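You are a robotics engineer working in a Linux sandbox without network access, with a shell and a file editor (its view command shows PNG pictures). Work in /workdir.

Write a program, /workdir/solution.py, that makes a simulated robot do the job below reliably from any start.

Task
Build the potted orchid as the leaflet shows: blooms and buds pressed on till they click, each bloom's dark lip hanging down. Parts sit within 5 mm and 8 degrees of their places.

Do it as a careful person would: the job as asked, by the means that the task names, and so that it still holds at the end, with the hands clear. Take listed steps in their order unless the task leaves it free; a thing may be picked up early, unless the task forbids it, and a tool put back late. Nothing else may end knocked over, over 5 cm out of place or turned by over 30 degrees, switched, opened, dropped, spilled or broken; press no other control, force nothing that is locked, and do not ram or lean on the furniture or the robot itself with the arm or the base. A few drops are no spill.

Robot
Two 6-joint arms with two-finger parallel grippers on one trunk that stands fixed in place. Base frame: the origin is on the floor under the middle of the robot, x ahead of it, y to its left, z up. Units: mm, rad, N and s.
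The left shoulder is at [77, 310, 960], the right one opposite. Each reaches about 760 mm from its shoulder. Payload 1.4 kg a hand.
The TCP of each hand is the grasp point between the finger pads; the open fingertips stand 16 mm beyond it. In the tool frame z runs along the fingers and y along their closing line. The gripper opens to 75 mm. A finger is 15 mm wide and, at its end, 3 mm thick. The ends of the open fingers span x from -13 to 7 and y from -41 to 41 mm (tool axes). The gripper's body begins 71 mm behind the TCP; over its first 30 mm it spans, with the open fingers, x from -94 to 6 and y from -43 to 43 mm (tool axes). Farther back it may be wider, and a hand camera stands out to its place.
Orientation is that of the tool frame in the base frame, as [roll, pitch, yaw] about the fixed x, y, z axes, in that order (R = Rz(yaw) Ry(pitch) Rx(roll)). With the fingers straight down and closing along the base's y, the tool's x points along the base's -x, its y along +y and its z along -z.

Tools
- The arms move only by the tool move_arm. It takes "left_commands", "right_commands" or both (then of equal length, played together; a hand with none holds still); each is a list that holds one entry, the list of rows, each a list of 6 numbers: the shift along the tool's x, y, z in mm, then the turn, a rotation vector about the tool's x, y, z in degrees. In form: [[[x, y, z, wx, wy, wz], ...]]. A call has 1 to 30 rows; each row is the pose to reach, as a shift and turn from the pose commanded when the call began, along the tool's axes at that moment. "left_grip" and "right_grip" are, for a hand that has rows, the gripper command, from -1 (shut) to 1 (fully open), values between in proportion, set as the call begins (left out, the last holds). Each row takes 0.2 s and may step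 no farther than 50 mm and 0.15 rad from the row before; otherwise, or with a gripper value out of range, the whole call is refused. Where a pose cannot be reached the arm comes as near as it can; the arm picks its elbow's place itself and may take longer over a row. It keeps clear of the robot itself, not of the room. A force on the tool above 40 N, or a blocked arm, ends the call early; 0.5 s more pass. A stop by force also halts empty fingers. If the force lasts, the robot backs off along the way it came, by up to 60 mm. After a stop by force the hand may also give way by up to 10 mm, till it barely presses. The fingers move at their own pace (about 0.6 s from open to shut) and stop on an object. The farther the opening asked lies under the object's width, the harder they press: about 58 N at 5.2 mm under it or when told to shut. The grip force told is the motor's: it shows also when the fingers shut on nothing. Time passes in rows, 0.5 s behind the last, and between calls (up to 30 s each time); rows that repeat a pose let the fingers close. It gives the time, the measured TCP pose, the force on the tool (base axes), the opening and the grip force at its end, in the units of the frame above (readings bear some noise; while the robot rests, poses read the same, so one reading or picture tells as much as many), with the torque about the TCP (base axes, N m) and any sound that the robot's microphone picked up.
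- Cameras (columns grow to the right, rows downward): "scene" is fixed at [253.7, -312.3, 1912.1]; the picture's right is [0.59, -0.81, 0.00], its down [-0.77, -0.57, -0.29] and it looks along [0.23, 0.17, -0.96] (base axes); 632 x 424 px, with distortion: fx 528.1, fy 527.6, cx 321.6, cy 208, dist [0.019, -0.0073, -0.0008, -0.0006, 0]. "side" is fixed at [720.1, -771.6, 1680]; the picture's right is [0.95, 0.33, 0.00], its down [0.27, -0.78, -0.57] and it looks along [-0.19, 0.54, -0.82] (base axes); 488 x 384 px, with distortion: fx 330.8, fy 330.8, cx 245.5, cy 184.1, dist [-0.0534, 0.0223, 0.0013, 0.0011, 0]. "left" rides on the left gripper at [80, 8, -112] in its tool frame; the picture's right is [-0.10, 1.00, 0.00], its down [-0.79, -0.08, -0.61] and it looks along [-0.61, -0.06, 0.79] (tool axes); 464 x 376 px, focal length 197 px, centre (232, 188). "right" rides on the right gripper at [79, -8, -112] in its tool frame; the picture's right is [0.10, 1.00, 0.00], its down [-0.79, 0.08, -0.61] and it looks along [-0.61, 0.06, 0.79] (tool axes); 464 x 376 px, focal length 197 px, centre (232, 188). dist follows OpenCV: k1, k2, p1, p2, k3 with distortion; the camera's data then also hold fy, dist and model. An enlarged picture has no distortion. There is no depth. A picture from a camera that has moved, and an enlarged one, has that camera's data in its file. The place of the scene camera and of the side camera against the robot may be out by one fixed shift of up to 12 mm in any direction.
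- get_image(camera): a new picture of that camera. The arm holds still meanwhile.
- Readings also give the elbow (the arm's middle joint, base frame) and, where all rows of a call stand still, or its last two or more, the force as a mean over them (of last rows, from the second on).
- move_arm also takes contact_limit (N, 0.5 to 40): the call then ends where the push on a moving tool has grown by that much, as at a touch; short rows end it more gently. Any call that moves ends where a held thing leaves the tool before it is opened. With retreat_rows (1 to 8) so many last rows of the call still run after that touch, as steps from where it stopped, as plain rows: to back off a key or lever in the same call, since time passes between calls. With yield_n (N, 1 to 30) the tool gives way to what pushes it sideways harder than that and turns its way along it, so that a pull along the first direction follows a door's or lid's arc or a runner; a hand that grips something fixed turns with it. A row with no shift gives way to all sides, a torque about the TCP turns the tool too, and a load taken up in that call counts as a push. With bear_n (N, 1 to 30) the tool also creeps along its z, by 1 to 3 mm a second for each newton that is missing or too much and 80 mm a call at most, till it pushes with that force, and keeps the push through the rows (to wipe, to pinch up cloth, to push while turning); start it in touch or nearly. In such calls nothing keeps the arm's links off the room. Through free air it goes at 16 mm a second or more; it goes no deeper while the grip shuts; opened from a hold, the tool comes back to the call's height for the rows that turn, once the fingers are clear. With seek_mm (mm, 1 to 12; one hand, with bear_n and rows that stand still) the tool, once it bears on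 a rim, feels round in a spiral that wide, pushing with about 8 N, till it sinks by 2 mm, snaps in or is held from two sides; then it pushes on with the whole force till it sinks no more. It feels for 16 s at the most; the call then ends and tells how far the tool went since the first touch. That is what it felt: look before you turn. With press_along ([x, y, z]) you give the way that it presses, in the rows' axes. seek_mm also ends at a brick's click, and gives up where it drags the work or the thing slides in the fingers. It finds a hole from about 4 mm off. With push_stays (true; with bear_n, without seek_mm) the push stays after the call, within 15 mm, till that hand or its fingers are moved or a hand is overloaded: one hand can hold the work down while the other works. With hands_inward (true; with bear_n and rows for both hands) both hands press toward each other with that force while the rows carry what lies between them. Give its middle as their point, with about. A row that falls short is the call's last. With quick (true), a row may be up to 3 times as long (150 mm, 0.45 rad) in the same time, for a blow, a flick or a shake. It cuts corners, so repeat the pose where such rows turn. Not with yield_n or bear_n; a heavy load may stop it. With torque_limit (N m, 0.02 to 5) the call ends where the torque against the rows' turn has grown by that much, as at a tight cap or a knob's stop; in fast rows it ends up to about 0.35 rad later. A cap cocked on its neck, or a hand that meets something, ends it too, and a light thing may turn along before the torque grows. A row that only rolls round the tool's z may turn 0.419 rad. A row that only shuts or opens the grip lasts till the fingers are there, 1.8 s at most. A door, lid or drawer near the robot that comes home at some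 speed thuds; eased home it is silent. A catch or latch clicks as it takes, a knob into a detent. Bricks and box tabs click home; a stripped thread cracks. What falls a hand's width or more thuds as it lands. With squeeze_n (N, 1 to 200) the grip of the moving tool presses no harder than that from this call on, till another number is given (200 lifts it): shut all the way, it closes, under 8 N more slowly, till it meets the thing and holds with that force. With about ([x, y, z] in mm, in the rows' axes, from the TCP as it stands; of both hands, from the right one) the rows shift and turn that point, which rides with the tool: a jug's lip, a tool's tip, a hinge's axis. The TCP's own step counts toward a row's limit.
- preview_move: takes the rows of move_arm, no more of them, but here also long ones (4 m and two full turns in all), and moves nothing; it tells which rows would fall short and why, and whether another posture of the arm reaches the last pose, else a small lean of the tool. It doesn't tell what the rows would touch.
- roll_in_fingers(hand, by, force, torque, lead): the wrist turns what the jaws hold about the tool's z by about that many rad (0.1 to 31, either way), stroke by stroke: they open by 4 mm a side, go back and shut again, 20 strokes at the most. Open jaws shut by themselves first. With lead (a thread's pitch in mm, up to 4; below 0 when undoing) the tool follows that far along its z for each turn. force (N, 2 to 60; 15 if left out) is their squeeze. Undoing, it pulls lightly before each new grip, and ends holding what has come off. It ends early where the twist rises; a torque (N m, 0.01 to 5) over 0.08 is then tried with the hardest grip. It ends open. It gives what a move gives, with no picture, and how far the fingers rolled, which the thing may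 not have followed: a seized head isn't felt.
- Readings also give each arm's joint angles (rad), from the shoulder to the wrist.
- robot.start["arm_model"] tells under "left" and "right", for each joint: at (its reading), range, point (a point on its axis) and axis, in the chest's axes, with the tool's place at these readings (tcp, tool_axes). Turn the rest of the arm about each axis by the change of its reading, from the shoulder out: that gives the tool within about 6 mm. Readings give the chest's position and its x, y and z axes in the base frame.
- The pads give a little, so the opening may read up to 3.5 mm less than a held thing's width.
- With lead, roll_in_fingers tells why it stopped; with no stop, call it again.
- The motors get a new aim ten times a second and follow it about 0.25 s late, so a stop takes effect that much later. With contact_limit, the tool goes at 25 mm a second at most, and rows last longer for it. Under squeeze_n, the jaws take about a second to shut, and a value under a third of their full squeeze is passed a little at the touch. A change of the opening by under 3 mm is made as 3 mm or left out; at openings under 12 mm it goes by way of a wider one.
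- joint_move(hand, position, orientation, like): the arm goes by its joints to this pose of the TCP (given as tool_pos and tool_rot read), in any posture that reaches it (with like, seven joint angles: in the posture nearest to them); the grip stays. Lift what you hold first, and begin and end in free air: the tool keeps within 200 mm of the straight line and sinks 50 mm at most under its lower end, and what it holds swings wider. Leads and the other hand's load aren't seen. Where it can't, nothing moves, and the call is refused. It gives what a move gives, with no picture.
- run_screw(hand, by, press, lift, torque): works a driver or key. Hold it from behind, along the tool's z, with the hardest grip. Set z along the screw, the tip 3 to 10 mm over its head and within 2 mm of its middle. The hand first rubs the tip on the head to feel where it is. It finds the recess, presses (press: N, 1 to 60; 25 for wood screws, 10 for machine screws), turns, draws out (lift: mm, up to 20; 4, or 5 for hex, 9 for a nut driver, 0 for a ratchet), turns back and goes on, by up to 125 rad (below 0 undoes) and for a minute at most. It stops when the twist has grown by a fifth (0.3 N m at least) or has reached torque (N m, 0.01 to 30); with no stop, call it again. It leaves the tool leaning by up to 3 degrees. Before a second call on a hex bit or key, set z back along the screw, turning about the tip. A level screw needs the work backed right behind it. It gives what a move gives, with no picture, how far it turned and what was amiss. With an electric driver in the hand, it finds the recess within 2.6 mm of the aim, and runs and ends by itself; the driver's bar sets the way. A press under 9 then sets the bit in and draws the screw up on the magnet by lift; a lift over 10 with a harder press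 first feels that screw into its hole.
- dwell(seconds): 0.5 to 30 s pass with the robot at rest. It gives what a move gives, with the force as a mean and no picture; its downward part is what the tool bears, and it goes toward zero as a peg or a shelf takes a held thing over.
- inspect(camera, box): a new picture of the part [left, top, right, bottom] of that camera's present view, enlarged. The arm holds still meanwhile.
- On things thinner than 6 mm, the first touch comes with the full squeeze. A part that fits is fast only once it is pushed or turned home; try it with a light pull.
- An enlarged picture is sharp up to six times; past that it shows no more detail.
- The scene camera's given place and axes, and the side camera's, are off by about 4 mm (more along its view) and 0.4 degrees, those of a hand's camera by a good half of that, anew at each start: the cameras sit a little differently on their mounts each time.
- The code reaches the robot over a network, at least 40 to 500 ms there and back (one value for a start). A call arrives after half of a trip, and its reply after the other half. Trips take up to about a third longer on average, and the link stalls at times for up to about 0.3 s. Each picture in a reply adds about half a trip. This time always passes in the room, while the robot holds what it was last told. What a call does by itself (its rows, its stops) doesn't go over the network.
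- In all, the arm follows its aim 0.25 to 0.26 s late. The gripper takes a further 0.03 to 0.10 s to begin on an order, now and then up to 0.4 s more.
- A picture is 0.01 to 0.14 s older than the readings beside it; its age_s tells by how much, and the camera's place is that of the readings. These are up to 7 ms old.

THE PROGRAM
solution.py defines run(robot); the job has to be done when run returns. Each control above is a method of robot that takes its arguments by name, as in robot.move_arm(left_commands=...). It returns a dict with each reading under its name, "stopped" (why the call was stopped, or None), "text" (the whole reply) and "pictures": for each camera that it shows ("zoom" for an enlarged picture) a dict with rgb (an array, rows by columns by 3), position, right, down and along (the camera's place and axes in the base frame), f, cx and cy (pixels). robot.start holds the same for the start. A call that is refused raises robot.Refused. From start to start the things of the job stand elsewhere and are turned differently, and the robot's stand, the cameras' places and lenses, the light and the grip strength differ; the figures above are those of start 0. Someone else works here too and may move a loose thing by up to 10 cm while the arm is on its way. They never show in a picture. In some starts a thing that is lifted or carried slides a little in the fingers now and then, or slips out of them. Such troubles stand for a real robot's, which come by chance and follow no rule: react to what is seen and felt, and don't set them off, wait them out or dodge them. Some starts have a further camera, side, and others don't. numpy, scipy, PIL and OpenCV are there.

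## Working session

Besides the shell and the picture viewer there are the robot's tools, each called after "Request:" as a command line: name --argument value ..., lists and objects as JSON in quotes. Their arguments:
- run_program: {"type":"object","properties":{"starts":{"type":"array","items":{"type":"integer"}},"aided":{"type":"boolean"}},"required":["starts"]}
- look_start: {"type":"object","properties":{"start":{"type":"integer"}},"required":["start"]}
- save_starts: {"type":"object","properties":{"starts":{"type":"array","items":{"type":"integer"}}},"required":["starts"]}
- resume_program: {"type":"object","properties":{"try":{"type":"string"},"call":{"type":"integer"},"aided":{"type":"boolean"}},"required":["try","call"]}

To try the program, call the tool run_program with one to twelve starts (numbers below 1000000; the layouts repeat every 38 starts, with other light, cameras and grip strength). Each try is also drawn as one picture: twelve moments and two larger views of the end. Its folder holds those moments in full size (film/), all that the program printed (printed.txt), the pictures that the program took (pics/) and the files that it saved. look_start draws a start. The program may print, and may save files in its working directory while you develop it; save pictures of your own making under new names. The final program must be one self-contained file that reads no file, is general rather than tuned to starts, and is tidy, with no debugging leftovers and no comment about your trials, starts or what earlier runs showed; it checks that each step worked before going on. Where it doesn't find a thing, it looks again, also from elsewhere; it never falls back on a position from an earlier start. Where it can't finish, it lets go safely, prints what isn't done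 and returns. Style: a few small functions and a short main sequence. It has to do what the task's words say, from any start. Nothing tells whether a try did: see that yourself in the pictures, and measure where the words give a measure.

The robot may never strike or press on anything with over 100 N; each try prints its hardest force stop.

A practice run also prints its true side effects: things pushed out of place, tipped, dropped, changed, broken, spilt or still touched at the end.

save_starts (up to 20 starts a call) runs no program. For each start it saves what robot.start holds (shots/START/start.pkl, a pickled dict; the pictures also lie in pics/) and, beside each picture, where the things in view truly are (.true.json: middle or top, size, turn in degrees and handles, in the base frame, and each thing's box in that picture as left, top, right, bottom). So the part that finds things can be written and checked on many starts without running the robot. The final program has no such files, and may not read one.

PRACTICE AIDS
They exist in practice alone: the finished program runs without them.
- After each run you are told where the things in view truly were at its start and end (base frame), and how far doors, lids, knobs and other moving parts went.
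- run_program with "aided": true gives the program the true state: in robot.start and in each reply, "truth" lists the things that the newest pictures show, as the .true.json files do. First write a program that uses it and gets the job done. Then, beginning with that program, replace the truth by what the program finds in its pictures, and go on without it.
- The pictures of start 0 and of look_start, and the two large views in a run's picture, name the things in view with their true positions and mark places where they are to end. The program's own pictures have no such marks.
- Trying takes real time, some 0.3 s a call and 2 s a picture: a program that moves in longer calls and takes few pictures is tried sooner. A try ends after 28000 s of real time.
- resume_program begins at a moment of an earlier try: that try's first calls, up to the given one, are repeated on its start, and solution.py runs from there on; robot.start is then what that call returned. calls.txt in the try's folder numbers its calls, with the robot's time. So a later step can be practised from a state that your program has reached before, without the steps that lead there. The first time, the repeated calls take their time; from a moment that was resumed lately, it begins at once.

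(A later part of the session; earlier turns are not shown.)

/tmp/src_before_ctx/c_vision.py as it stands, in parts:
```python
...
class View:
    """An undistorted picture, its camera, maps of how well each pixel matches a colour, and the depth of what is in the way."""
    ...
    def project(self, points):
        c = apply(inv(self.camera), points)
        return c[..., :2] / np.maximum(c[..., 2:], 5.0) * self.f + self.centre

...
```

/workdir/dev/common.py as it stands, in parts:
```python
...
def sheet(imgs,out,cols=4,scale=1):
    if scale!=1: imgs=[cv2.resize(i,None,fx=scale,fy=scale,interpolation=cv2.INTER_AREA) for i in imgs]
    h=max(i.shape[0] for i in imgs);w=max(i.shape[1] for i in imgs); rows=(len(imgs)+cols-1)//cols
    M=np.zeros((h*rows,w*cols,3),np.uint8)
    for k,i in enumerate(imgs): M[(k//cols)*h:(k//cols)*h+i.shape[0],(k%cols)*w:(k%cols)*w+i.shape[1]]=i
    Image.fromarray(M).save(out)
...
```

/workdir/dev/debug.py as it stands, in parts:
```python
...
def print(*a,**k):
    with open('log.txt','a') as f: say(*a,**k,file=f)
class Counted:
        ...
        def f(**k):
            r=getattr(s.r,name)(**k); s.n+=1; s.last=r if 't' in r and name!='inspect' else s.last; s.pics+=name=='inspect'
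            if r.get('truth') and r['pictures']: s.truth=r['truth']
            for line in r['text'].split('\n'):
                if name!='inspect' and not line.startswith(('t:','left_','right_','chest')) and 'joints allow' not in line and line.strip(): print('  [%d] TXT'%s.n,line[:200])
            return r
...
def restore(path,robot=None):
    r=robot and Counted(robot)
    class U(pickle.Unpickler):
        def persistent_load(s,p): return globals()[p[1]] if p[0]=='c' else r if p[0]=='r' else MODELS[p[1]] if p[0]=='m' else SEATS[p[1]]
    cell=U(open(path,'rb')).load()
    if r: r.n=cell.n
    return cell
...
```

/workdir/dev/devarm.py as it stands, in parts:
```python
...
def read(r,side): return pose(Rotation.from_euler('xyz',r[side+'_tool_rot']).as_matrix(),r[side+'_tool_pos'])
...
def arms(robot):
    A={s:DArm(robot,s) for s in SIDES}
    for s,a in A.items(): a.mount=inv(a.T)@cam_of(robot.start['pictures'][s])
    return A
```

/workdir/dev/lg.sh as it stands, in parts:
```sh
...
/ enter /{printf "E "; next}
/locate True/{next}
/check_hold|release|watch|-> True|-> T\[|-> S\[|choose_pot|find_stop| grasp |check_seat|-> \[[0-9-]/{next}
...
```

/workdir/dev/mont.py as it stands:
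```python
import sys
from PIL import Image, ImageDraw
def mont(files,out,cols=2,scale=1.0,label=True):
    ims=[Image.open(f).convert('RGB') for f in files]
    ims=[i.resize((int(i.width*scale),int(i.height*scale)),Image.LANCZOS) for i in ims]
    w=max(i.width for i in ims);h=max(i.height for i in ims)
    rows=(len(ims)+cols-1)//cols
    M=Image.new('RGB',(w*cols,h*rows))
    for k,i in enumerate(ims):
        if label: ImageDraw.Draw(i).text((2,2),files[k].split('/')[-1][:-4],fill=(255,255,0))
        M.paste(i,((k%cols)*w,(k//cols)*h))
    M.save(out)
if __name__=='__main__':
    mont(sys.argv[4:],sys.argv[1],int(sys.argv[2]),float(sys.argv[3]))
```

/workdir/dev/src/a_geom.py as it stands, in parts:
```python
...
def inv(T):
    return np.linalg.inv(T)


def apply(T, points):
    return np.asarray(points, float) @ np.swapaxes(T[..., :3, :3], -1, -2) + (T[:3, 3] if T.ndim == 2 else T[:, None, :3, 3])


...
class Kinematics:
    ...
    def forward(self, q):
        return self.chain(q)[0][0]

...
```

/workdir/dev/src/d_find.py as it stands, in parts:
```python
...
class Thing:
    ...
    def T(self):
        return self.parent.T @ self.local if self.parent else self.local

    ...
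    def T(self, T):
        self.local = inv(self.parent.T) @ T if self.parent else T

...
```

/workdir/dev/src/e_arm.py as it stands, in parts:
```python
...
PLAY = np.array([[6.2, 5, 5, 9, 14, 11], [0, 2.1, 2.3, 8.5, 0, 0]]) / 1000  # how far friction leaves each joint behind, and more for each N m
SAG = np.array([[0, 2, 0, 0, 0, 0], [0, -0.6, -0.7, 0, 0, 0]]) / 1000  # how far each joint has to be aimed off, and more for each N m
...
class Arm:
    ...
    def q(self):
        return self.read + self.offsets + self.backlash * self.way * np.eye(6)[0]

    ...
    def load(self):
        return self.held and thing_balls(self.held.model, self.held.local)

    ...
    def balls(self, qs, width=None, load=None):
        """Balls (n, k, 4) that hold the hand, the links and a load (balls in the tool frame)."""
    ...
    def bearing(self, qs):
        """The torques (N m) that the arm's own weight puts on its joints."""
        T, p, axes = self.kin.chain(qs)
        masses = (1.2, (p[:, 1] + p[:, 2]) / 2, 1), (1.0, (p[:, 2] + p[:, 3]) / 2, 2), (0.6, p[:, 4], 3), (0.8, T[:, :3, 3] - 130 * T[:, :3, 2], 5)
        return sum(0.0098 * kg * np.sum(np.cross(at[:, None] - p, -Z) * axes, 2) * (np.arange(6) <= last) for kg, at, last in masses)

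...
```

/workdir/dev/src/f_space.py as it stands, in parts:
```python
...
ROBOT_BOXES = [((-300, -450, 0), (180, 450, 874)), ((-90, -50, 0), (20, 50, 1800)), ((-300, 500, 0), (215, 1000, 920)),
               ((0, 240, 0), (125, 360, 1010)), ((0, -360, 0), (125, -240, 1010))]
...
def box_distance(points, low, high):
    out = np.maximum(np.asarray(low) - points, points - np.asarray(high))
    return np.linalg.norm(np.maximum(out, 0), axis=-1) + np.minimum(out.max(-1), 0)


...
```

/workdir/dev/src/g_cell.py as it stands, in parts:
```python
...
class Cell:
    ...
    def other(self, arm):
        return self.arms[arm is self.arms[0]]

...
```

View /tmp/m.png

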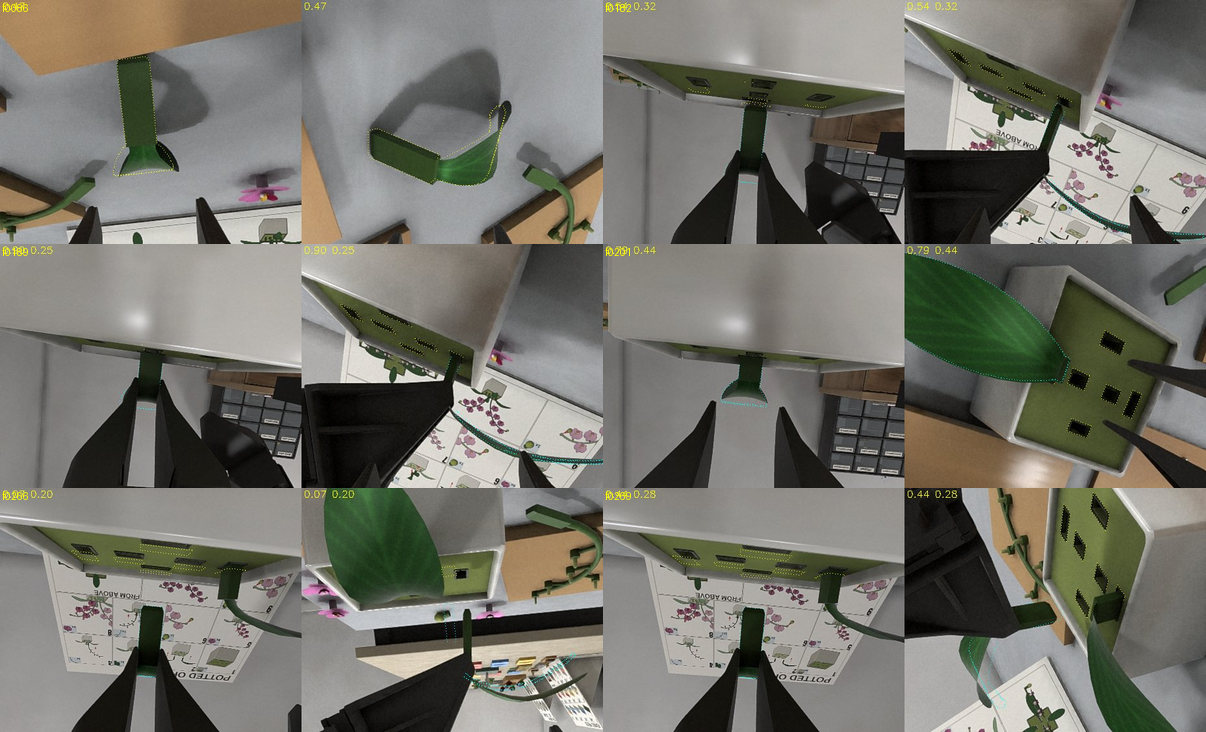

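```bash
cd /workdir && f(){ sed -n "$2" runs/040_start$1/log.txt | grep -v "release\|check_hold\|CHECKP" | sed 's/  */ /g; s/locate True/L/; s/ F \[.*//; s/ cpu.*//' | cut -c1-130; }; f 10 '30,36p'; echo ...; f 10 '144,156p'; echo ...; f 10 '628,665p'
```

```text
 [85|229] approach right miss [-0.5 -0.5 -0.3] 0.3deg
 [88|233] enter right miss [2.3 1. 3.2] 1.5deg
 [90|235] shut right 40 N width 50.0
 [93|243] L pot 0.17 [ 0.5 0.6 1.2 0. -0. 0.1]
 [95|245] L pot 0.05 [-0.3 1.4 1.7 0. -0. -0.2]
 [97|246] locate False pot 0.10 [ 0. 0. 0. 0. -0. 0.]
 [100|252] TROUBLE the pot isn't where it was
...
 [229|513] -> [0.1,2.2]
[229|513] build_step #2 short leaf
 [229|513] examine right short leaf@[230 7 749] T[228. -30. 779.]
 [234|530] locate False short leaf 0.10 [-0. -0. 0. -0. 0. -0.]
 [234|530] TROUBLE a short leaf isn't where it was
build_step: a short leaf isn't where it was
[234|530] free_hands
[235|536] search
[255|549] build_step #2 short leaf
 [255|549] examine right short leaf@[230 7 749] T[228. -30. 779.]
 [259|560] locate False short leaf 0.10 [ 0. -0. -0. 0. 0. -0.]
 [259|560] TROUBLE a short leaf isn't where it was
...
 [852|1714] approach left miss [ 0.4 0.2 -0.4] 0.3deg
 [854|1714] L tall spike 0.64 [ 0.1 -0.6 0.3 0.4 -0.9 0.3] bud 0.15 [-0.7 -0.7 -0.9 -0.1 0.1 0.1]
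 [854|1714] offset 2.2 10.7 0.7deg [ 1.7 1.4 10.7 0.9 0.4 139.7]
 [855|1717] approach left miss [ 0.4 0.2 -0.4] 0.1deg
 [857|1717] L tall spike 0.61 [-0.1 -0.3 -0.2 0.1 -0.2 -0.1] bud 0.23 [-0.3 -0.1 -0.5 -0. -0.1 0. ]
 [857|1717] offset 0.2 10.5 0.2deg [ 0. -0.2 10.5 0.3 -0.1 140.2]
 [858|1722] wiggle left (0,) miss [ 0.8 0.3 -0.1] 0.1deg
 [860|1722] L tall spike 0.82 [-0. -0.1 -0.8 -0. -1.2 0.1] bud 0.70 [-2. -1.1 -0.3 -3.3 5.9 17.1]
 [860|1722] offset 2.3 8.1 5.5deg [ 2.3 0.2 8.1 -7.6 -1.4 156.9]
 [864|1726] L tall spike 0.79 [ 1.4 0.8 -0.1 0.1 0.8 0.1] bud 0.73 [ 0.1 -0.2 0.3 0.5 -0.7 -0. ]
 [864|1726] offset 2.4 17.9 5.3deg [ 2.4 -0.4 17.9 -7.4 -0.8 156.9]
 [867|1733] approach left miss [ 0. 0.1 -0.1] 0.2deg
 [869|1733] L tall spike 0.63 [-0.6 -0.2 -0.1 -0.1 -0.1 0.2] bud 0.18 [ 1.1 -0.2 0.2 -0.8 -2.1 0. ]
 [869|1733] offset 2.1 11.5 2.6deg [ 0.2 2.1 11.5 2.6 -2.1 139.8]
 [870|1736] approach left miss [-0.4 -0.6 -0. ] 0.4deg
 [872|1736] L tall spike 0.61 [ 0.1 -0. -0.2 0. 0.1 0. ] bud 0.18 [ 0.2 -0. 0.4 -0.1 -0.4 -0.1]
 [872|1736] offset 0.8 10.9 0.6deg [ -0.2 0.7 10.9 0.8 -0.3 139.9]
 [873|1741] wiggle left (0,) miss [1.7 0.9 0.4] 0.4deg
 [875|1741] L tall spike 0.75 [-1.2 0.3 -0.3 0.1 -1.5 -0.4] bud 0.27 [ 1.5 0.3 -0.3 -0.8 -5. -0.1]
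 [875|1741] offset 2.7 7.1 6.3deg [ -2.6 0.6 7.1 7.5 -3.1 139.9]
 [879|1745] L tall spike 0.84 [ 1.1 0.6 0.3 0.3 -1.1 0.1] bud 0.86 [-0.1 1. 0.6 3. 1.8 0.1]
 [879|1745] offset 5.4 23.6 6.3deg [ -5.3 -0.6 23.6 7.9 2.1 140.1]
 [880|1747] approach left miss [-0.3 0.6 -0.2] 0.1deg
 [882|1747] L tall spike 0.66 [-0.3 -0.7 -0.5 0. 0.2 -0.1] bud 0.22 [ 0.3 -0.6 -0.4 -1. -2.5 0. ]
 [882|1747] offset 0.9 10.5 2.6deg [ -0.2 0.9 10.5 2.2 -2.6 140.2]
 [883|1750] approach left miss [0.8 0.2 0.1] 0.3deg
 [885|1750] L tall spike 0.73 [-0.1 -0.2 -0.4 0.1 -0. 0. ] bud 0.74 [-0.2 0.4 0.2 1.9 0.5 -0.1]
 [885|1750] offset 0.6 10.2 1.9deg [ -0.3 -0.5 10.2 0.1 2.5 139.8]
 [886|1755] wiggle left (0,) miss [ 1.1 -0.1 1.9] 0.2deg
 [888|1755] L tall spike 0.69 [-0.6 -0.2 0.6 0. -0.9 -0.2] bud 0.18 [ 0.1 -0.1 -0.7 -0.8 -1.7 0.1]
 [888|1755] offset 1.2 4.7 2.6deg [ -0.1 1.2 4.7 3. -1.6 140.5]
 [889|1761] wiggle left (0,) miss [0.1 0.5 0. ] 0.2deg
 [891|1761] L tall spike 0.84 [-0.7 -0.1 0.3 0.2 -0.7 0. ] bud 0.46 [ 5.7 -0.4 1.2 -1.9 -16.1 0.9]
 [891|1761] offset 5.3 1.4 16.7deg [ -3.7 3.8 1.4 19.8 -9.2 139.8]
 [895|1765] L tall spike 0.52 [-0.7 -1. -1. -0.2 3.9 -0.4] bud 0.28 [-2.7 0.8 -0.4 2.4 5.7 -0.5]
 [895|1765] offset 6.5 8.5 8.3deg [ -5.3 3.6 8.5 9.2 -5.7 141.4]
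 [899|1769] L tall spike 0.73 [ 1.8 1.5 0.2 -0.2 0.2 0.7] bud 0.85 [-3.2 0.1 1.2 1.7 12. -1.1]
 [899|1769] offset 3.9 22.3 4.1deg [ -3.5 1.7 22.3 -5.1 1.7 139.7]
```

```bash
cd /workdir && python dev/mont.py /tmp/m.png 2 0.65 runs/040_start10/f0234.jpg runs/040_start10/f0097.jpg runs/040_start10/f0857.jpg runs/040_start10/f0860.jpg runs/040_start10/f0888.jpg runs/040_start10/f0891.jpg 2>&1 | tail -1; grep -n "take.*bud" runs/040_start*/log.txt | sed 's/  */ /g' | cut -c10-150
```

```text
start10/log.txt:620: [845|1697] take left bud tcp in thing [ 9.1 -0.4 17.6] z [-0.91 -0. -0.41] y [-0. 1. 0.] tilt 13
start10/log.txt:752: [1017|1964] take right bud tcp in thing [10.7 -1.1 21.1] z [-0.95 0. -0.31] y [-0. -1. 0.] tilt 8
start10/log.txt:786: [1064|2076] take left bud tcp in thing [ 9.1 1.9 17.8] z [-0.98 0.01 -0.21] y [0.01 1. 0. ] tilt 14
start12/log.txt:695: [913|2078] take left bud tcp in thing [ 6.2 1.4 17.1] z [-0.98 0.01 -0.21] y [0.01 1. 0. ] tilt 1
start12/log.txt:1099: [1392|3278] take right bud tcp in thing [ 7.1 1. 16.5] z [-0.98 -0. -0.21] y [-0. 1. 0.] tilt 3
start12/log.txt:1194: [1513|3521] take right bud tcp in thing [ 8.3 2.1 19.2] z [-0.86 0. -0.5 ] y [ 0.01 1. -0.01] tilt 20
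start12/log.txt:1281: [1631|3776] take right bud tcp in thing [11.4 -1. 18.5] z [-0.91 -0.26 -0.31] y [-0.28 0.96 0. ] tilt 18
start12/log.txt:1327: [1690|3908] take right bud tcp in thing [ 8.9 -0.9 9.8] z [-0.81 0. -0.59] y [-0. 1. 0.] tilt 27
start12/log.txt:1463: [1878|4290] take right bud tcp in thing [10.9 2.1 19.1] z [-0.97 -0.26 0.01] y [ 0.26 -0.97 0. ] tilt 19
start12/log.txt:1477: [1897|4329] take right bud tcp in thing [ 8.9 -6.2 23.3] z [-0.72 0.18 -0.67] y [ 0.25 0.97 -0.01] tilt 33
start3/log.txt:530: [692|1595] take left bud tcp in thing [ 8.5 -0.6 16.9] z [-0.98 -0. -0.21] y [-0. 1. -0.] tilt 2
start3/log.txt:883: [1117|2666] take right bud tcp in thing [ 8.8 0.3 20.2] z [-0.91 0. -0.41] y [0. 1. 0.] tilt 14
```

View /tmp/m.png

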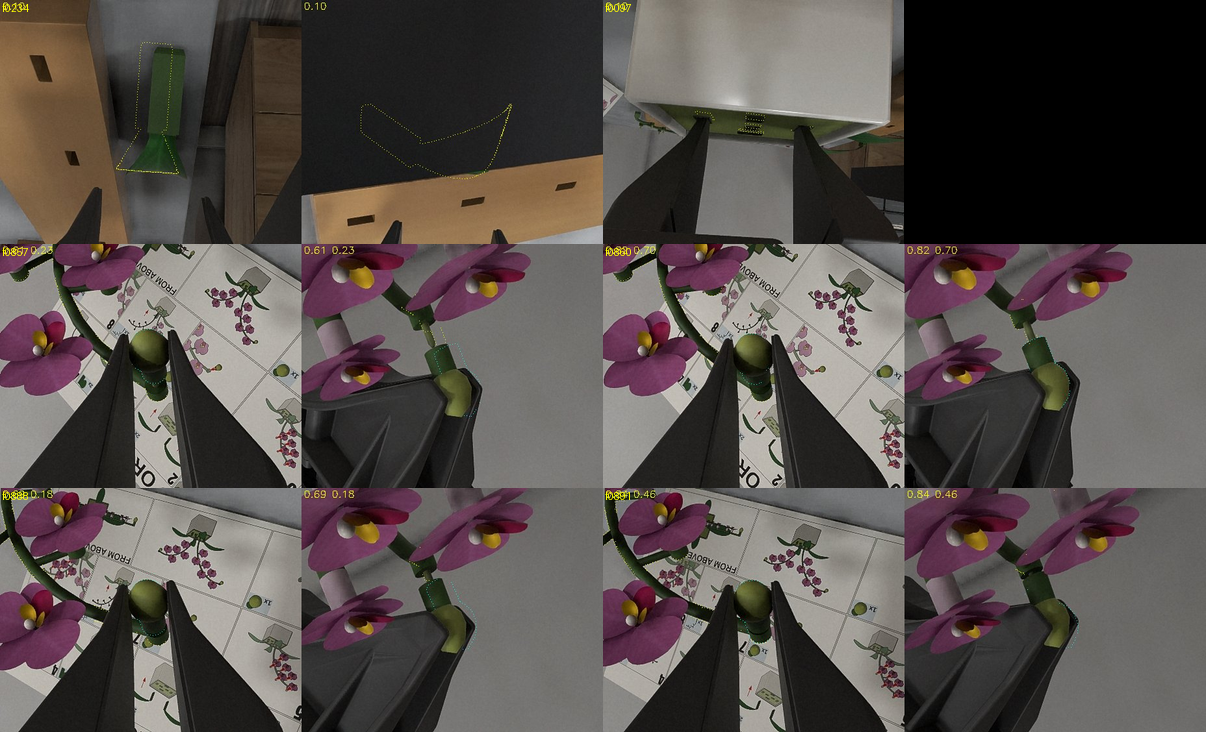

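```bash
cd /workdir && f(){ sed -n "$2" runs/040_start$1/log.txt | grep -v "release\|check_hold\|CHECKP\| L \|locate True" | sed 's/  */ /g; s/ F \[.*//; s/ cpu.*//; s/ miss//' | cut -c1-100; }; f 10 '812,868p' | grep -v "enter\|shut"; echo ...; f 10 '1340,1367p'; echo ...;  f 10 '1478,1520p'
```

```text
 [1096|2134] offset 0.4 0.9 1.2deg [ -0.4 0.1 0.9 -0.7 -1.8 179.8]
 [1096|2134] -> [0.9,1.2]
[1096|2134] build_step #12 short spike
 [1096|2134] examine right short spike@[ 565 -373 759] T[ 490. -389. 764.]
 [1101|2147] grasp right short spike@[ 560 -377 761] 1659
 [1104|2153] approach right [0.7 0.4 0.2] 0.3deg
 [1109|2159] take right short spike tcp in thing [10.6 94.7 12.5] z [-0.13 -0.4 -0.91] y [-0.94 0.33
 [1113|2172] put_in right #12 short spike
 [1113|2172] watch left 0.6 False
 [1114|2180] -> True
 [1116|2180] offset 3.9 56.1 2.7deg [-2.7 56.1 2.8 -2.5 0.5 -0.9]
 [1118|2184] approach right [ 0.4 -0.7 0. ] 0.1deg
 [1120|2184] offset 1.7 40.7 0.6deg [ 0.2 40.7 -1.7 -0.1 0.4 -0.4]
 [1121|2189] wiggle right (0,) [2.7 1.9 4.9] 1.1deg
 [1123|2189] offset 4.8 34.7 1.4deg [-3. 34.7 -3.7 1. -0.7 -0.7]
 [1127|2193] offset 3.2 45.0 0.7deg [-2.6 45. -1.9 0.1 0.3 -0.6]
 [1128|2195] approach right [-0.1 0.2 0. ] 0.4deg
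 [1130|2195] offset 0.8 39.8 0.6deg [-0.7 39.8 -0.3 0.4 -0.4 -0. ]
 [1131|2200] wiggle right (0,) [1.4 1.6 4.4] 1.0deg
 [1133|2200] offset 3.9 35.1 1.0deg [-3.3 35.1 -2.1 0.5 -0.1 -0.9]
 [1137|2204] offset 2.5 45.3 0.9deg [-2.4 45.3 -0.8 -0.3 0.5 -0.7]
 [1138|2206] approach right [ 0.5 -0.2 1.4] 0.3deg
 [1140|2206] offset 2.1 41.7 0.8deg [ 0.1 41.7 -2.1 0.4 -0.2 -0.6]
 [1141|2209] approach right [-0.2 0.1 -0.4] 0.2deg
 [1143|2209] offset 1.3 39.3 0.4deg [ 1. 39.3 0.8 -0.1 -0.3 0.1]
 [1144|2214] wiggle right (0,) [0.9 4.2 5.2] 1.2deg
 [1146|2214] offset 5.5 35.1 1.3deg [-5.1 35.1 -1.9 0.6 0. -1.1]
 [1150|2218] offset 4.6 44.3 1.1deg [-4.5 44.3 0.6 -0.1 0.6 -0.9]
 [1151|2220] approach right [ 0.2 0.2 -0.4] 0.1deg
 [1153|2220] offset 1.8 39.2 0.3deg [-1.4 39.2 -1.1 0.2 0.1 -0.2]
 [1154|2225] wiggle right (0,) [1.5 2.6 4.8] 1.0deg
 [1156|2225] offset 6.4 35.8 1.2deg [-5. 35.8 -4. 0.6 -0.1 -1.1]
 [1160|2229] offset 4.7 43.7 0.9deg [-4.5 43.7 -1.4 -0.1 0.3 -0.9]
 [1161|2231] approach right [ 0. 0.1 -0.2] 0.2deg
 [1163|2231] offset 0.5 39.9 1.0deg [-0.5 39.9 0. 0.6 -0.8 -0.3]
...
 [1729|3312] check_seat [left,right] #16 bloom
 [1731|3312] offset 0.5 0.4 1.0deg [-0.4 -0.3 0.4 -0.8 0.7 0. ]
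 [1731|3312] -> [0.4,1.0]
[1731|3312] build_step #17 bloom
 [1731|3312] find_stopover bloom@[ 427 -452 750] S[ 418. -206. 950.]
 [1731|3312] -> [0.1,S[294. 118. 757.]]
 [1731|3312] move_aside bloom@[ 427 -452 750] S[294. 118. 757.]
 [1731|3312] examine right bloom@[ 427 -452 750] T[ 427. -450. 761.]
 [1735|3334] grasp right bloom@[ 422 -458 752] 543
 [1739|3342] approach right [ 0.8 -0.6 0.4] 0.4deg
 [1740|3344] enter right [-0.4 -0.2 -0.1] 0.2deg
 [1742|3347] shut right 20 N width 42.4
 [1742|3347] take right bloom tcp in thing [-1. -0.1 19.4] z [ 0. -0. -1.] y [-0.94 -0.35 -0. ] tilt
 [1744|3350] lay_down right T[294. 118. 757.]
 [1752|3379] enter right [-3.1 0.9 10.6] 0.3deg
 [1753] TXT stops so far: 1, the hardest at 40 N
 [1753] TXT stopped in row 1 (right hand): the force on the tool passed its limit at 40 N (the readi
 [1754] TXT stops so far: 1, the hardest at 40 N
 [1754|3381] TROUBLE the right arm fell short: stopped in row 1 (right hand): the force on the tool 
...
 [1851] TXT stops so far: 1, the hardest at 40 N
 [1852] TXT stops so far: 1, the hardest at 40 N
 [1854|3527] offset 11.9 17.9 1.5deg [-5.9 10.3 17.9 1.3 0.7 -0.1]
 [1855] TXT stops so far: 1, the hardest at 40 N
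 [1856] TXT stops so far: 1, the hardest at 40 N
 [1857] TXT stops so far: 1, the hardest at 40 N
 [1857|3533] approach left [2.4 1.3 2.8] 0.8deg
 [1859|3533] offset 5.1 9.8 1.1deg [-1.1 5. 9.8 1.1 0.1 -0.3]
 [1860] TXT stops so far: 1, the hardest at 40 N
 [1861] TXT stops so far: 1, the hardest at 40 N
 [1862] TXT stops so far: 1, the hardest at 40 N
 [1862|3539] approach left [3.3 1.2 3.7] 0.8deg
 [1864|3539] offset 4.6 8.5 1.0deg [-1.5 4.3 8.5 0.9 0.1 -0.3]
 [1865] TXT stops so far: 1, the hardest at 40 N
 [1866] TXT stops so far: 1, the hardest at 40 N
 [1868|3543] offset 11.3 18.0 2.1deg [-4.2 10.5 18. 2. 0.5 0.4]
 [1869] TXT stops so far: 1, the hardest at 40 N
 [1870] TXT stops so far: 1, the hardest at 40 N
 [1871] TXT stops so far: 1, the hardest at 40 N
 [1871|3549] approach left [3. 1.3 3.6] 0.8deg
 [1873|3549] offset 5.8 9.0 1.0deg [-1.6 5.6 9. 0.9 0.2 -0.3]
 [1874] TXT stops so far: 1, the hardest at 40 N
 [1875] TXT stops so far: 1, the hardest at 40 N
 [1877|3553] offset 12.8 18.3 1.7deg [-5.3 11.7 18.3 1.6 0.7 -0.1]
 [1878] TXT stops so far: 1, the hardest at 40 N
 [1879] TXT stops so far: 1, the hardest at 40 N
 [1880] TXT stops so far: 1, the hardest at 40 N
 [1880|3559] approach left [2. 1.1 3.8] 0.8deg
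 [1882|3559] offset 6.1 10.2 1.2deg [-1.1 6. 10.2 1. 0.6 -0.1]
 [1883] TXT stops so far: 1, the hardest at 40 N
 [1884] TXT stops so far: 1, the hardest at 40 N
 [1885] TXT stops so far: 1, the hardest at 40 N
 [1885|3566] approach left [2.3 1.2 5.5] 0.9deg
 [1887|3566] offset 6.5 8.9 1.2deg [-1.9 6.3 8.9 1.1 0.5 -0.1]
 [1888] TXT stops so far: 1, the hardest at 40 N
```

```bash
cd /workdir && python dev/mont.py /tmp/m.png 2 0.65 runs/040_start10/f1130.jpg runs/040_start10/f1133.jpg runs/040_start10/f1864.jpg runs/040_start10/f1877.jpg 2>&1 | tail -1; cat /tmp/t13.py | head -20; grep "TXT" runs/040_start*/log.txt | grep -v "stops so far\|heard" | sed 's/  */ /g' | cut -c10-200 | head
```

```text
exec(open('/workdir/dev/common.py').read())
run,ck,a,b=sys.argv[1],sys.argv[2],int(sys.argv[3]),int(sys.argv[4])
cell=restore(f'/workdir/runs/{run}/{ck}.pkl'); tr=pickle.load(open(f'/workdir/runs/{run}/trace.pkl','rb'))
np.set_printoptions(precision=3)
for row in tr:
    if a<=row[0]<=b: print(row[0],row[1],len(row[2]),'read',row[3],'cmd-read',((row[2][-1]-row[3])*1000).round(),row[5])
for arm in cell.arms: print(arm.offsets)
print(arm.nominal.range.T)
start10/log.txt: [1031] TXT right hand out of reach, approached as far as the arm can: row 1 (row 1: the arm would meet the other arm; short by 9.0 mm and 0.017 rad)
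start10/log.txt: [1033] TXT right hand out of reach, approached as far as the arm can: row 1 (row 1: the arm would meet the other arm; short by 10.0 mm and 0.035 rad)
start10/log.txt: [1753] TXT stopped in row 1 (right hand): the force on the tool passed its limit at 40 N (the readings are from after the stop); the commanded pose is now the measured one
```

View /tmp/m.png

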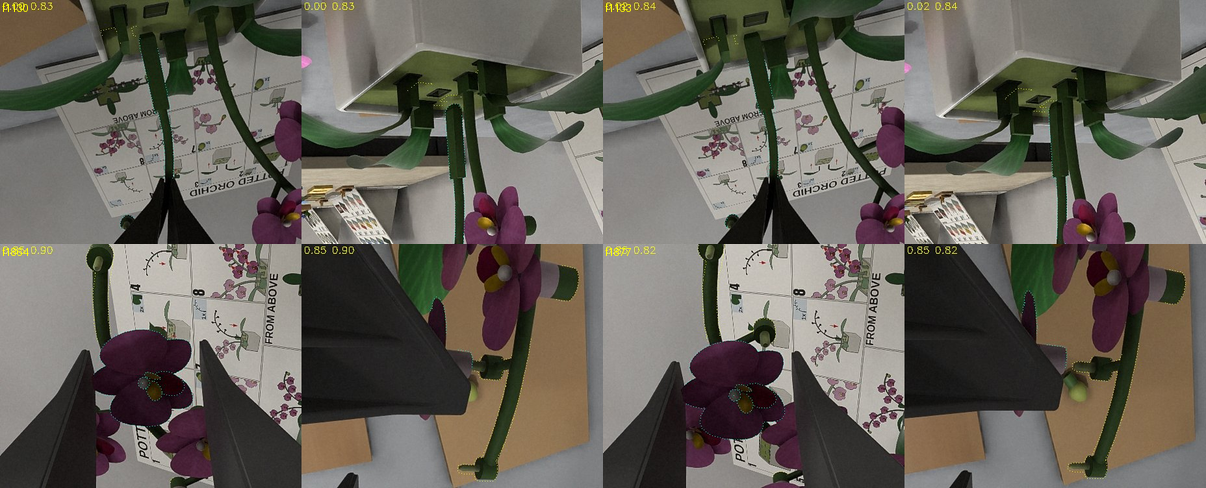

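```bash
cd /workdir && python /tmp/t13.py 040_start10 c_build_step17 1855 1872 | cut -c1-170; python /tmp/t13.py 040_start10 c_build_step17 1750 1753 | head -4 | cut -c1-170; grep -n "take left bloom" runs/040_start10/log.txt | tail -2 | sed 's/  */ /g'
```

```text
1855 left 7 read [ 1.236  0.84   1.737 -1.     2.687  1.587] cmd-read [ 12.  16. -26.  59.   0.  32.] [-3.5, 7.4, 2.0]
1856 left 7 read [ 1.234  0.844  1.736 -1.008  2.68   1.585] cmd-read [ 15.  14. -26.  67.   6.  34.] [-2.9, 8.2, 3.3]
1857 left 7 read [ 1.234  0.844  1.739 -1.011  2.681  1.583] cmd-read [ 15.  14. -29.  69.   7.  36.] [-3.7, 8.2, 3.6]
1860 left 7 read [ 1.233  0.848  1.727 -0.992  2.682  1.587] cmd-read [ 13.   8. -18.  63.   2.  38.] [-2.8, 7.3, 2.9]
1861 left 7 read [ 1.232  0.833  1.744 -0.989  2.677  1.593] cmd-read [ 14.  19. -29.  60.   7.  32.] [-3.8, 8.0, 1.1]
1862 left 7 read [ 1.23   0.843  1.737 -1.001  2.676  1.59 ] cmd-read [ 16.  15. -28.  72.   8.  35.] [-3.3, 8.4, 3.4]
1865 left 2 read [ 1.231  0.843  1.735 -1.011  2.68   1.566] cmd-read [ 16. -10. -11.  23.  16.  31.] [-0.5, 0.5, -0.8]
1866 left 7 read [ 1.254  0.829  1.765 -1.061  2.705  1.564] cmd-read [ 25. -45.   7.  43.  28.  46.] [2.6, -7.5, -3.5]
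1869 left 7 read [ 1.235  0.846  1.729 -1.005  2.687  1.587] cmd-read [ 13.  11. -25.  79.   3.  41.] [-3.2, 7.5, 2.6]
1870 left 7 read [ 1.233  0.837  1.731 -0.992  2.684  1.592] cmd-read [ 15.  16. -25.  65.   6.  36.] [-2.5, 7.2, 2.5]
1871 left 7 read [ 1.232  0.838  1.735 -0.988  2.681  1.592] cmd-read [ 16.  18. -28.  61.   9.  36.] [-3.4, 7.9, 3.1]
[-0.008  0.003 -0.002  0.033  0.002  0.022]
[0.    0.003 0.005 0.01  0.003 0.025]
[[-2.583 -1.536  0.035 -1.536  0.035 -2.059]
 [ 3.019  2.059  3.054  1.536  3.107  2.059]]
1750 right 12 read [ 1.183  0.916  1.258  0.935  1.559 -1.634] cmd-read [  1.  43.  24. -44.  -8. -15.] [1.0, 2.1, 8.7]
1751 right 3 read [ 1.183  0.916  1.261  0.932  1.56  -1.636] cmd-read [  1.  50.  25. -52.  -8. -13.] [1.0, 1.5, 9.7]
1752 right 3 read [ 1.184  0.918  1.257  0.935  1.562 -1.635] cmd-read [  0.  55.  32. -66. -10. -14.] [-0.1, 1.1, 11.9]
[-0.008  0.003 -0.002  0.033  0.002  0.022]
1390: [1777|3423] take left bloom tcp in thing [ 3.5 -0.3 20.8] z [ 0.01 0. -1. ] y [ 0. -1. -0.] tilt 1
1631: [1984|3709] take left bloom tcp in thing [ 0. 2. 18.7] z [ 0.31 0. -0.95] y [-0. 1. 0.] tilt 18
```

```bash
cd /workdir && cat > dev/near.py <<'EOF'
"""python dev/near.py RUN CKPT call side [width]: what the arm's balls are nearest to"""
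exec(open('/workdir/dev/common.py').read())
run,ck,n,side=sys.argv[1],sys.argv[2],int(sys.argv[3]),sys.argv[4]
cell=restore(f'/workdir/runs/{run}/{ck}.pkl'); tr=pickle.load(open(f'/workdir/runs/{run}/trace.pkl','rb'))
for row in tr:
    if row[0]<=n:
        a=cell.arms[row[1]=='right']; a.read=np.array(row[3]); a.width=row[4] if np.isscalar(row[4]) else a.width
arm=cell.arms[side=='right']; other=cell.other(arm)
if len(sys.argv)>5: arm.width=float(sys.argv[5])
B=arm.balls(arm.q)[0]; print('tcp',arm.T[:3,3].round(),'z',arm.T[:3,2].round(2),'x',arm.T[:3,0].round(2),'w',arm.width)
out=[]
def rep(name,pts,r=0):
    d=np.linalg.norm(B[:,None,:3]-pts[None],axis=2)-B[:,3:]-r; i,j=np.unravel_index(d.argmin(),d.shape)
    out.append((d.min(),name,'ball',i-len(B),'tool',apply(inv(arm.T),B[i,:3]).round(),B[i,3].round(),'at',pts[j].round()))
for t in cell.things: rep(t.kind+('*' if t.parent else ''),t.skin)
O=other.balls(other.q)[0]; rep('other arm',O[:,:3],O[:,3][None])
for c in ROBOT_BOXES:
    d=box_distance(B[:,:3],*c)-B[:,3]; i=d.argmin(); out.append((d.min(),'stand',c,'tool',apply(inv(arm.T),B[i,:3]).round(),B[i].round()))
H=B[:-14]; L=B[-14:-4]; d=np.linalg.norm(H[:,None,:3]-L[None,:,:3],axis=2)-H[:,3:]-L[:,3]; i,j=np.unravel_index(d.argmin(),d.shape); out.append((d.min(),'self',apply(inv(arm.T),H[i,:3]).round(),j))
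for o in sorted(out,key=lambda o:o[0])[:4]: print('%.1f'%o[0],*o[1:])
EOF
python dev/near.py 040_start10 c_build_step17 1862 left 43; python dev/near.py 040_start10 c_build_step17 1866 left 43;  python dev/near.py 040_start10 c_build_step17 1752 right 43
```

```text
tcp [ 396. -205.  953.] z [ 0.99 -0.11 -0.02] x [-0.11 -0.99  0.  ] w 43.0
-5.0 self [  32.    0. -126.] 0
7.8 bloom* ball -116 tool [-13. -24.   2.] 3.0 at [ 407. -185.  980.]
10.5 short spike* ball -126 tool [  5. -23.  14.] 2.0 at [ 421. -213.  973.]
11.1 bloom* ball -170 tool [-13.  24.   2.] 3.0 at [ 407. -181.  931.]
tcp [ 384. -203.  961.] z [ 0.99 -0.1   0.  ] x [-0.1  -0.99  0.02] w 43.0
-5.0 self [  32.    0. -126.] 0
13.6 bloom* ball -125 tool [ -7. -23.  10.] 2.0 at [ 407. -187.  986.]
16.5 short spike* ball -182 tool [-1. 23. 14.] 2.0 at [ 413. -206.  949.]
18.4 bloom* ball -175 tool [-10.  24.   6.] 2.0 at [ 407. -181.  936.]
tcp [288. 120. 788.] z [-0.    0.01 -1.  ] x [ 0.94 -0.34 -0.  ] w 43.0
-5.0 self [  32.    0. -126.] 0
3.3 stand ((-300, -450, 0), (180, 450, 874)) tool [-80.  37. -62.] [201. 111. 850.  17.]
15.4 rack ball -180 tool [ 5. 23. 14.] 2.0 at [285.  96. 757.]
46.0 stand ((0, -360, 0), (125, -240, 1010)) tool [ -57.  318. -272.] [ 128. -164. 1058.   44.]
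```

```bash
cd /workdir && sed -i 's/\[:4\]: print/[:5]+[o for o in out if o[1]=="other arm"]: print/; s/^H=B.*$//' dev/near.py && python dev/near.py 040_start10 c_build_step17 1866 left 43 | tail -3; python /tmp/t13.py 040_start10 c_build_step17 1778 1812 | cut -c1-130 | head -18; cat > /tmp/t21.py <<'EOF'
exec(open('/workdir/dev/common.py').read())
imgs=[]
for n in (10,3):
    st=pickle.load(open(f'/workdir/shots/{n}/start.pkl','rb'))
    for cam in ('scene','side'):
        if cam not in st['pictures']: continue
        p=st['pictures'][cam]; v=View(p,np.ones(3)); img=cv2.resize(np.clip(p['rgb']*1.8,0,255).astype(np.uint8),None,fx=1.3,fy=1.3)
        for x,col in (160,(255,0,0)),(200,(0,255,0)):
            for u in v.project(np.array([(x,y,859.) for y in range(-430,431,20)]))*1.3: cv2.circle(img,u.astype(int).tolist(),1,col,-1)
        imgs.append(img)
sheet(imgs[:2],'/tmp/m.png',2)
EOF
python /tmp/t21.py
```

```text
19.0 other arm ball -86 tool [ -2. -32. -36.] 11.0 at [ 359. -216. 1015.]
44.2 stand ((-300, -450, 0), (180, 450, 874)) tool [-111.   -1. -197.] [199. -72. 960.  44.]
19.0 other arm ball -86 tool [ -2. -32. -36.] 11.0 at [ 359. -216. 1015.]
1778 left 10 read [ 0.863  0.257  2.205  0.638  1.581 -1.444] cmd-read [ 27. -23.  -6.   2. -15.  25.] [1.1, 0.5, -4.1]
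1781 left 26 read [ 1.258  0.828  1.822 -1.097  2.672  1.52 ] cmd-read [23. 12. -0. 21.  6. 49.] [0.7, -0.6, 3.8]
1782 right 18 read [ 0.126 -0.079  1.712  1.211  1.604  1.664] cmd-read [ 10.  15. -22.  16.  11.  19.] [-4.8, -2.4, -5.3]
1785 left 8 read [ 1.221  0.87   1.754 -1.107  2.666  1.513] cmd-read [ 14.  15. -26.  67.   1.  34.] [-2.8, 7.6, 3.4]
1786 left 7 read [ 1.234  0.863  1.752 -1.093  2.672  1.531] cmd-read [ 15.  17. -29.  67.   5.  31.] [-3.7, 8.3, 3.6]
1787 left 7 read [ 1.236  0.863  1.745 -1.086  2.679  1.534] cmd-read [ 14.  16. -26.  60.   3.  28.] [-3.9, 8.4, 3.5]
1790 left 7 read [ 1.232  0.856  1.734 -1.031  2.681  1.573] cmd-read [ 14.  10. -25.  76.   3.  38.] [-3.8, 9.3, 3.2]
1791 left 7 read [ 1.231  0.85   1.733 -1.023  2.676  1.576] cmd-read [ 16.  11. -23.  68.   9.  35.] [-3.4, 8.7, 2.7]
1792 left 7 read [ 1.231  0.848  1.742 -1.025  2.676  1.573] cmd-read [ 16.  13. -29.  70.   9.  38.] [-4.1, 7.5, 2.7]
1795 left 2 read [ 1.231  0.847  1.738 -1.042  2.68   1.546] cmd-read [ 16. -12.  -8.  28.  16.  37.] [-0.5, 1.1, -0.4]
1796 left 7 read [ 1.253  0.829  1.774 -1.088  2.709  1.545] cmd-read [ 25. -42.   4.  42.  23.  50.] [3.4, -6.8, -4.2]
1799 left 7 read [ 1.232  0.847  1.737 -1.034  2.681  1.569] cmd-read [ 16.  15. -26.  68.   6.  36.] [-4.0, 8.4, 3.4]
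1800 left 7 read [ 1.233  0.851  1.737 -1.031  2.68   1.567] cmd-read [ 15.  13. -27.  65.   7.  38.] [-3.6, 7.3, 3.3]
1801 left 7 read [ 1.235  0.843  1.735 -1.021  2.683  1.576] cmd-read [ 13.  20. -26.  56.   5.  29.] [-2.4, 5.9, 3.7]
1804 left 7 read [ 1.23   0.844  1.742 -1.018  2.674  1.581] cmd-read [ 15.  18. -30.  72.   7.  34.] [-3.6, 8.7, 2.8]
1805 left 7 read [ 1.23   0.848  1.735 -1.015  2.676  1.58 ] cmd-read [ 16.  15. -26.  69.   6.  35.] [-4.5, 7.8, 2.6]
1806 left 7 read [ 1.23   0.844  1.737 -1.008  2.676  1.58 ] cmd-read [ 15.  17. -26.  61.   5.  35.] [-3.6, 7.9, 2.6]
1809 left 2 read [ 1.23   0.845  1.736 -1.026  2.679  1.56 ] cmd-read [ 16. -11. -11.  27.  15.  29.] [-0.7, 0.5, 0.5]
```

View /tmp/m.png

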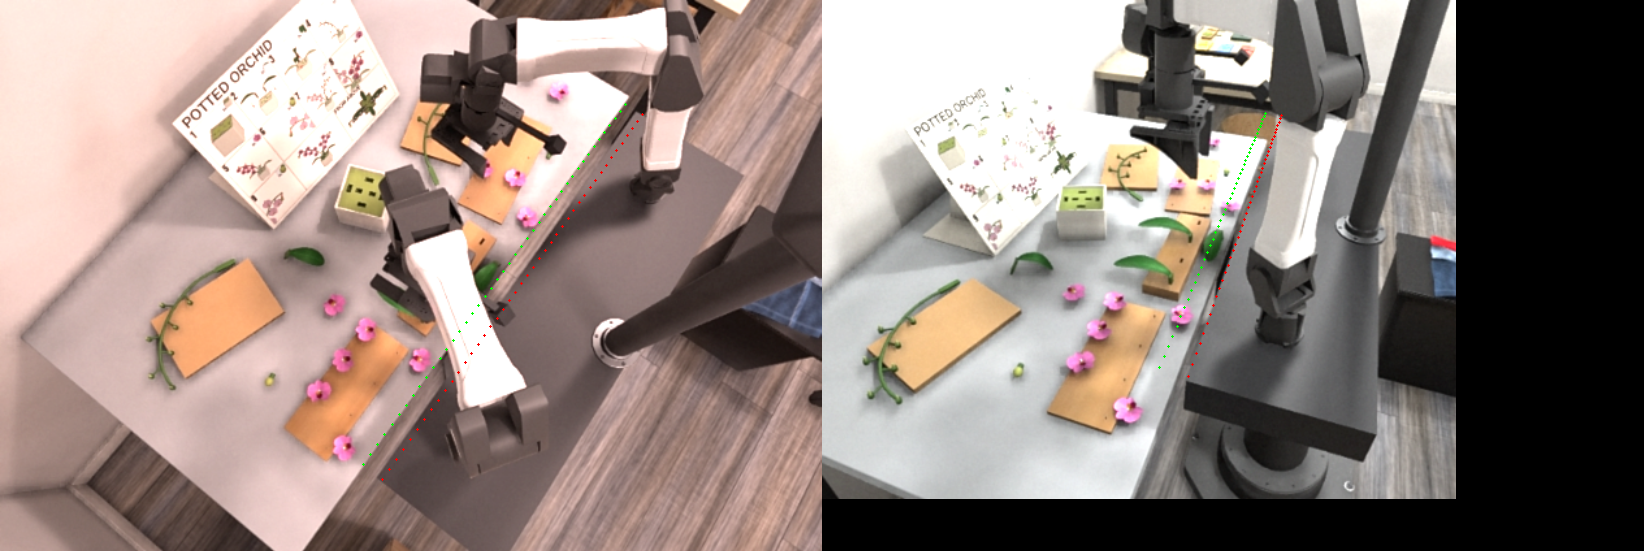

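```bash
cd /workdir && cat > dev/lag.py <<'EOF'
exec(open('/workdir/dev/common.py').read())
rows=[]
for run in sys.argv[1:]:
    cell=restore(f'{run}/c_build_step00.pkl'); tr=pickle.load(open(f'{run}/trace.pkl','rb'))
    for row in tr:
        c=np.array(row[2])
        if len(c)<6: continue
        arm=cell.arms[row[1]=='right']; q=np.array(row[3]); d=np.diff(c,axis=0)
        way=np.array([np.sign(d[np.abs(d[:,j])>2e-4,j][-1]) if (np.abs(d[:,j])>2e-4).any() else 0 for j in range(6)])
        mono=np.array([abs(d[-4:,j].sum())>0.004 for j in range(6)])
        tau=arm.bearing(q[None])[0]; T=arm.kin.forward(q)
        res=c[-1]-q-way*(PLAY[0]+PLAY[1]*np.abs(tau))-SAG[0]-SAG[1]*tau
        rows.append(np.r_[q,np.where(mono,res*1000,np.nan),tau,T[2,0],T[2,1],row[0],int(run.split('start')[1]),row[1]=='right',way])
R=np.array(rows); np.save('/tmp/lag.npy',R); print(len(R))
for j,name,x,edges in (3,'J5',R[:,4],[0,.5,.8,1.2,1.9,2.3,2.5,2.6,2.7,3.2]),(5,'J5',R[:,4],[0,.5,.8,1.2,1.9,2.3,2.5,2.6,2.7,3.2]),(5,'J6',R[:,5],np.arange(-2.1,2.2,.6)),(5,'yz',R[:,19],[-1,-.7,-.3,.3,.7,1.01]):
    print('res J%d by %s'%(j+1,name),' '.join('%.1f:%+.0f/%.0f(%d)'%(a,np.median(v),np.percentile(np.abs(v),90),len(v)) for a,b in zip(edges,edges[1:]) for v in [R[(x>=a)&(x<b)&np.isfinite(R[:,6+j]),6+j]] if len(v)))
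EOF
python dev/lag.py runs/038_start{2,5,9,11} runs/040_start{1,3,10,12}; ls runs/040_start10/f17[45]*.jpg
```

```text
5048
res J4 by J5 0.0:+1/24(353) 0.5:-2/15(321) 0.8:-1/14(601) 1.2:-1/12(2368) 1.9:-0/14(525) 2.3:-0/24(271) 2.5:-4/15(128) 2.6:+9/50(165) 2.7:+1/55(146)
res J6 by J5 0.0:-1/11(308) 0.5:-0/9(293) 0.8:-0/7(516) 1.2:+0/10(1865) 1.9:+1/9(374) 2.3:+1/9(177) 2.5:-0/7(93) 2.6:+32/49(132) 2.7:-1/24(106)
res J6 by J6 -2.1:-3/11(392) -1.5:-2/11(453) -0.9:-1/9(514) -0.3:+0/10(753) 0.3:+2/8(650) 0.9:+1/9(552) 1.5:+2/43(550)
res J6 by yz -1.0:+1/43(594) -0.7:+1/8(351) -0.3:+0/10(2384) 0.3:+0/9(239) 0.7:+1/10(296)
runs/040_start10/f1744.jpg
runs/040_start10/f1749.jpg
```

```bash
cd /workdir && cat > /tmp/t22.py <<'EOF'
import numpy as np
R=np.load('/tmp/lag.npy'); np.set_printoptions(precision=2,suppress=True,linewidth=200)
k=(R[:,4]>2.45)
seen={}
for r in R[k]:
    key=(int(r[21]),int(r[22]),int(r[20])//60,round(r[5]*2)/2); seen.setdefault(key,[]).append(r)
import warnings; warnings.simplefilter('ignore')
for key,v in seen.items():
    v=np.array(v)
    if len(v)>=6: print(key[:3],len(v),'q456',np.median(v[:,3:6],0),'res',np.nanmedian(v[:,9:12],0).round())
EOF
python /tmp/t22.py; python dev/mont.py /tmp/m.png 2 0.8 runs/040_start10/f1749.jpg runs/040_start10/f1744.jpg
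```

```text
(2, 1, 13) 9 q456 [-0.66  2.75  1.15] res [-4.  3.  1.]
(2, 1, 21) 15 q456 [-1.14  2.52 -1.46] res [-8. -1.  2.]
(2, 1, 22) 28 q456 [-1.08  2.51 -1.41] res [-5. -4. -2.]
(2, 1, 23) 26 q456 [-0.87  2.78 -1.44] res [ 53. -29. -22.]
(2, 0, 25) 7 q456 [-1.2   2.54  0.18] res [-5.  2. -3.]
(5, 0, 11) 6 q456 [-1.04  2.57  0.54] res [-2. -1. -4.]
(5, 0, 13) 7 q456 [-1.13  2.6   1.28] res [-1.  1. -3.]
(5, 0, 13) 6 q456 [-1.05  2.61 -0.46] res [-7.  2.  2.]
(5, 0, 20) 18 q456 [-0.89  2.75  1.63] res [-4.  4.  0.]
(5, 0, 23) 7 q456 [-0.82  2.65  1.59] res [1. 1. 0.]
(5, 0, 24) 13 q456 [0.36 2.68 0.98] res [-6.  1. -3.]
(9, 0, 4) 6 q456 [-0.31  2.57  0.51] res [ 2. -1.  3.]
(9, 0, 13) 9 q456 [-1.    2.74  1.32] res [-3. -0.  0.]
(9, 0, 15) 13 q456 [-0.38  2.54 -1.89] res [-2.  3. -1.]
(9, 0, 19) 8 q456 [-0.81  2.79  1.83] res [-4.  0. -2.]
(11, 0, 13) 8 q456 [-1.23  2.46  1.78] res [-12.   1.  -4.]
(11, 0, 20) 7 q456 [-1.13  2.53  1.74] res [1. 1. 2.]
(11, 0, 24) 6 q456 [-1.01  2.59  1.52] res [-4.  1.  0.]
(3, 0, 8) 12 q456 [-1.26  2.72  1.63] res [-0.  2.  3.]
(3, 0, 9) 7 q456 [-1.03  2.58  1.27] res [-2. -0.  1.]
(10, 0, 10) 7 q456 [-1.05  2.71 -0.99] res [-1. -2. -5.]
(10, 0, 11) 6 q456 [-1.25  2.64  1.77] res [-10.   5.   2.]
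(10, 0, 26) 7 q456 [-1.29  2.58 -0.99] res [-5. -2. -4.]
(10, 0, 27) 7 q456 [-1.26  2.65  1.73] res [-2.  5. -4.]
(10, 0, 28) 7 q456 [-1.03  2.63  1.58] res [-4.  1. -1.]
(10, 0, 29) 9 q456 [-1.09  2.68  1.55] res [47. 18. 46.]
(10, 0, 30) 30 q456 [-1.02  2.68  1.58] res [45. 19. 45.]
(10, 0, 31) 28 q456 [-1.    2.68  1.59] res [48. 17. 47.]
(10, 0, 32) 15 q456 [-1.01  2.68  1.59] res [50. 17. 47.]
(12, 0, 18) 6 q456 [-1.12  2.49  0.94] res [1. 7. 3.]
(12, 0, 20) 9 q456 [-1.3   2.76  1.66] res [-6.  5. -2.]
(12, 0, 21) 7 q456 [-0.93  2.64  1.07] res [3. 1. 2.]
(12, 0, 22) 10 q456 [-1.18  2.79  1.44] res [3. 3. 1.]
```

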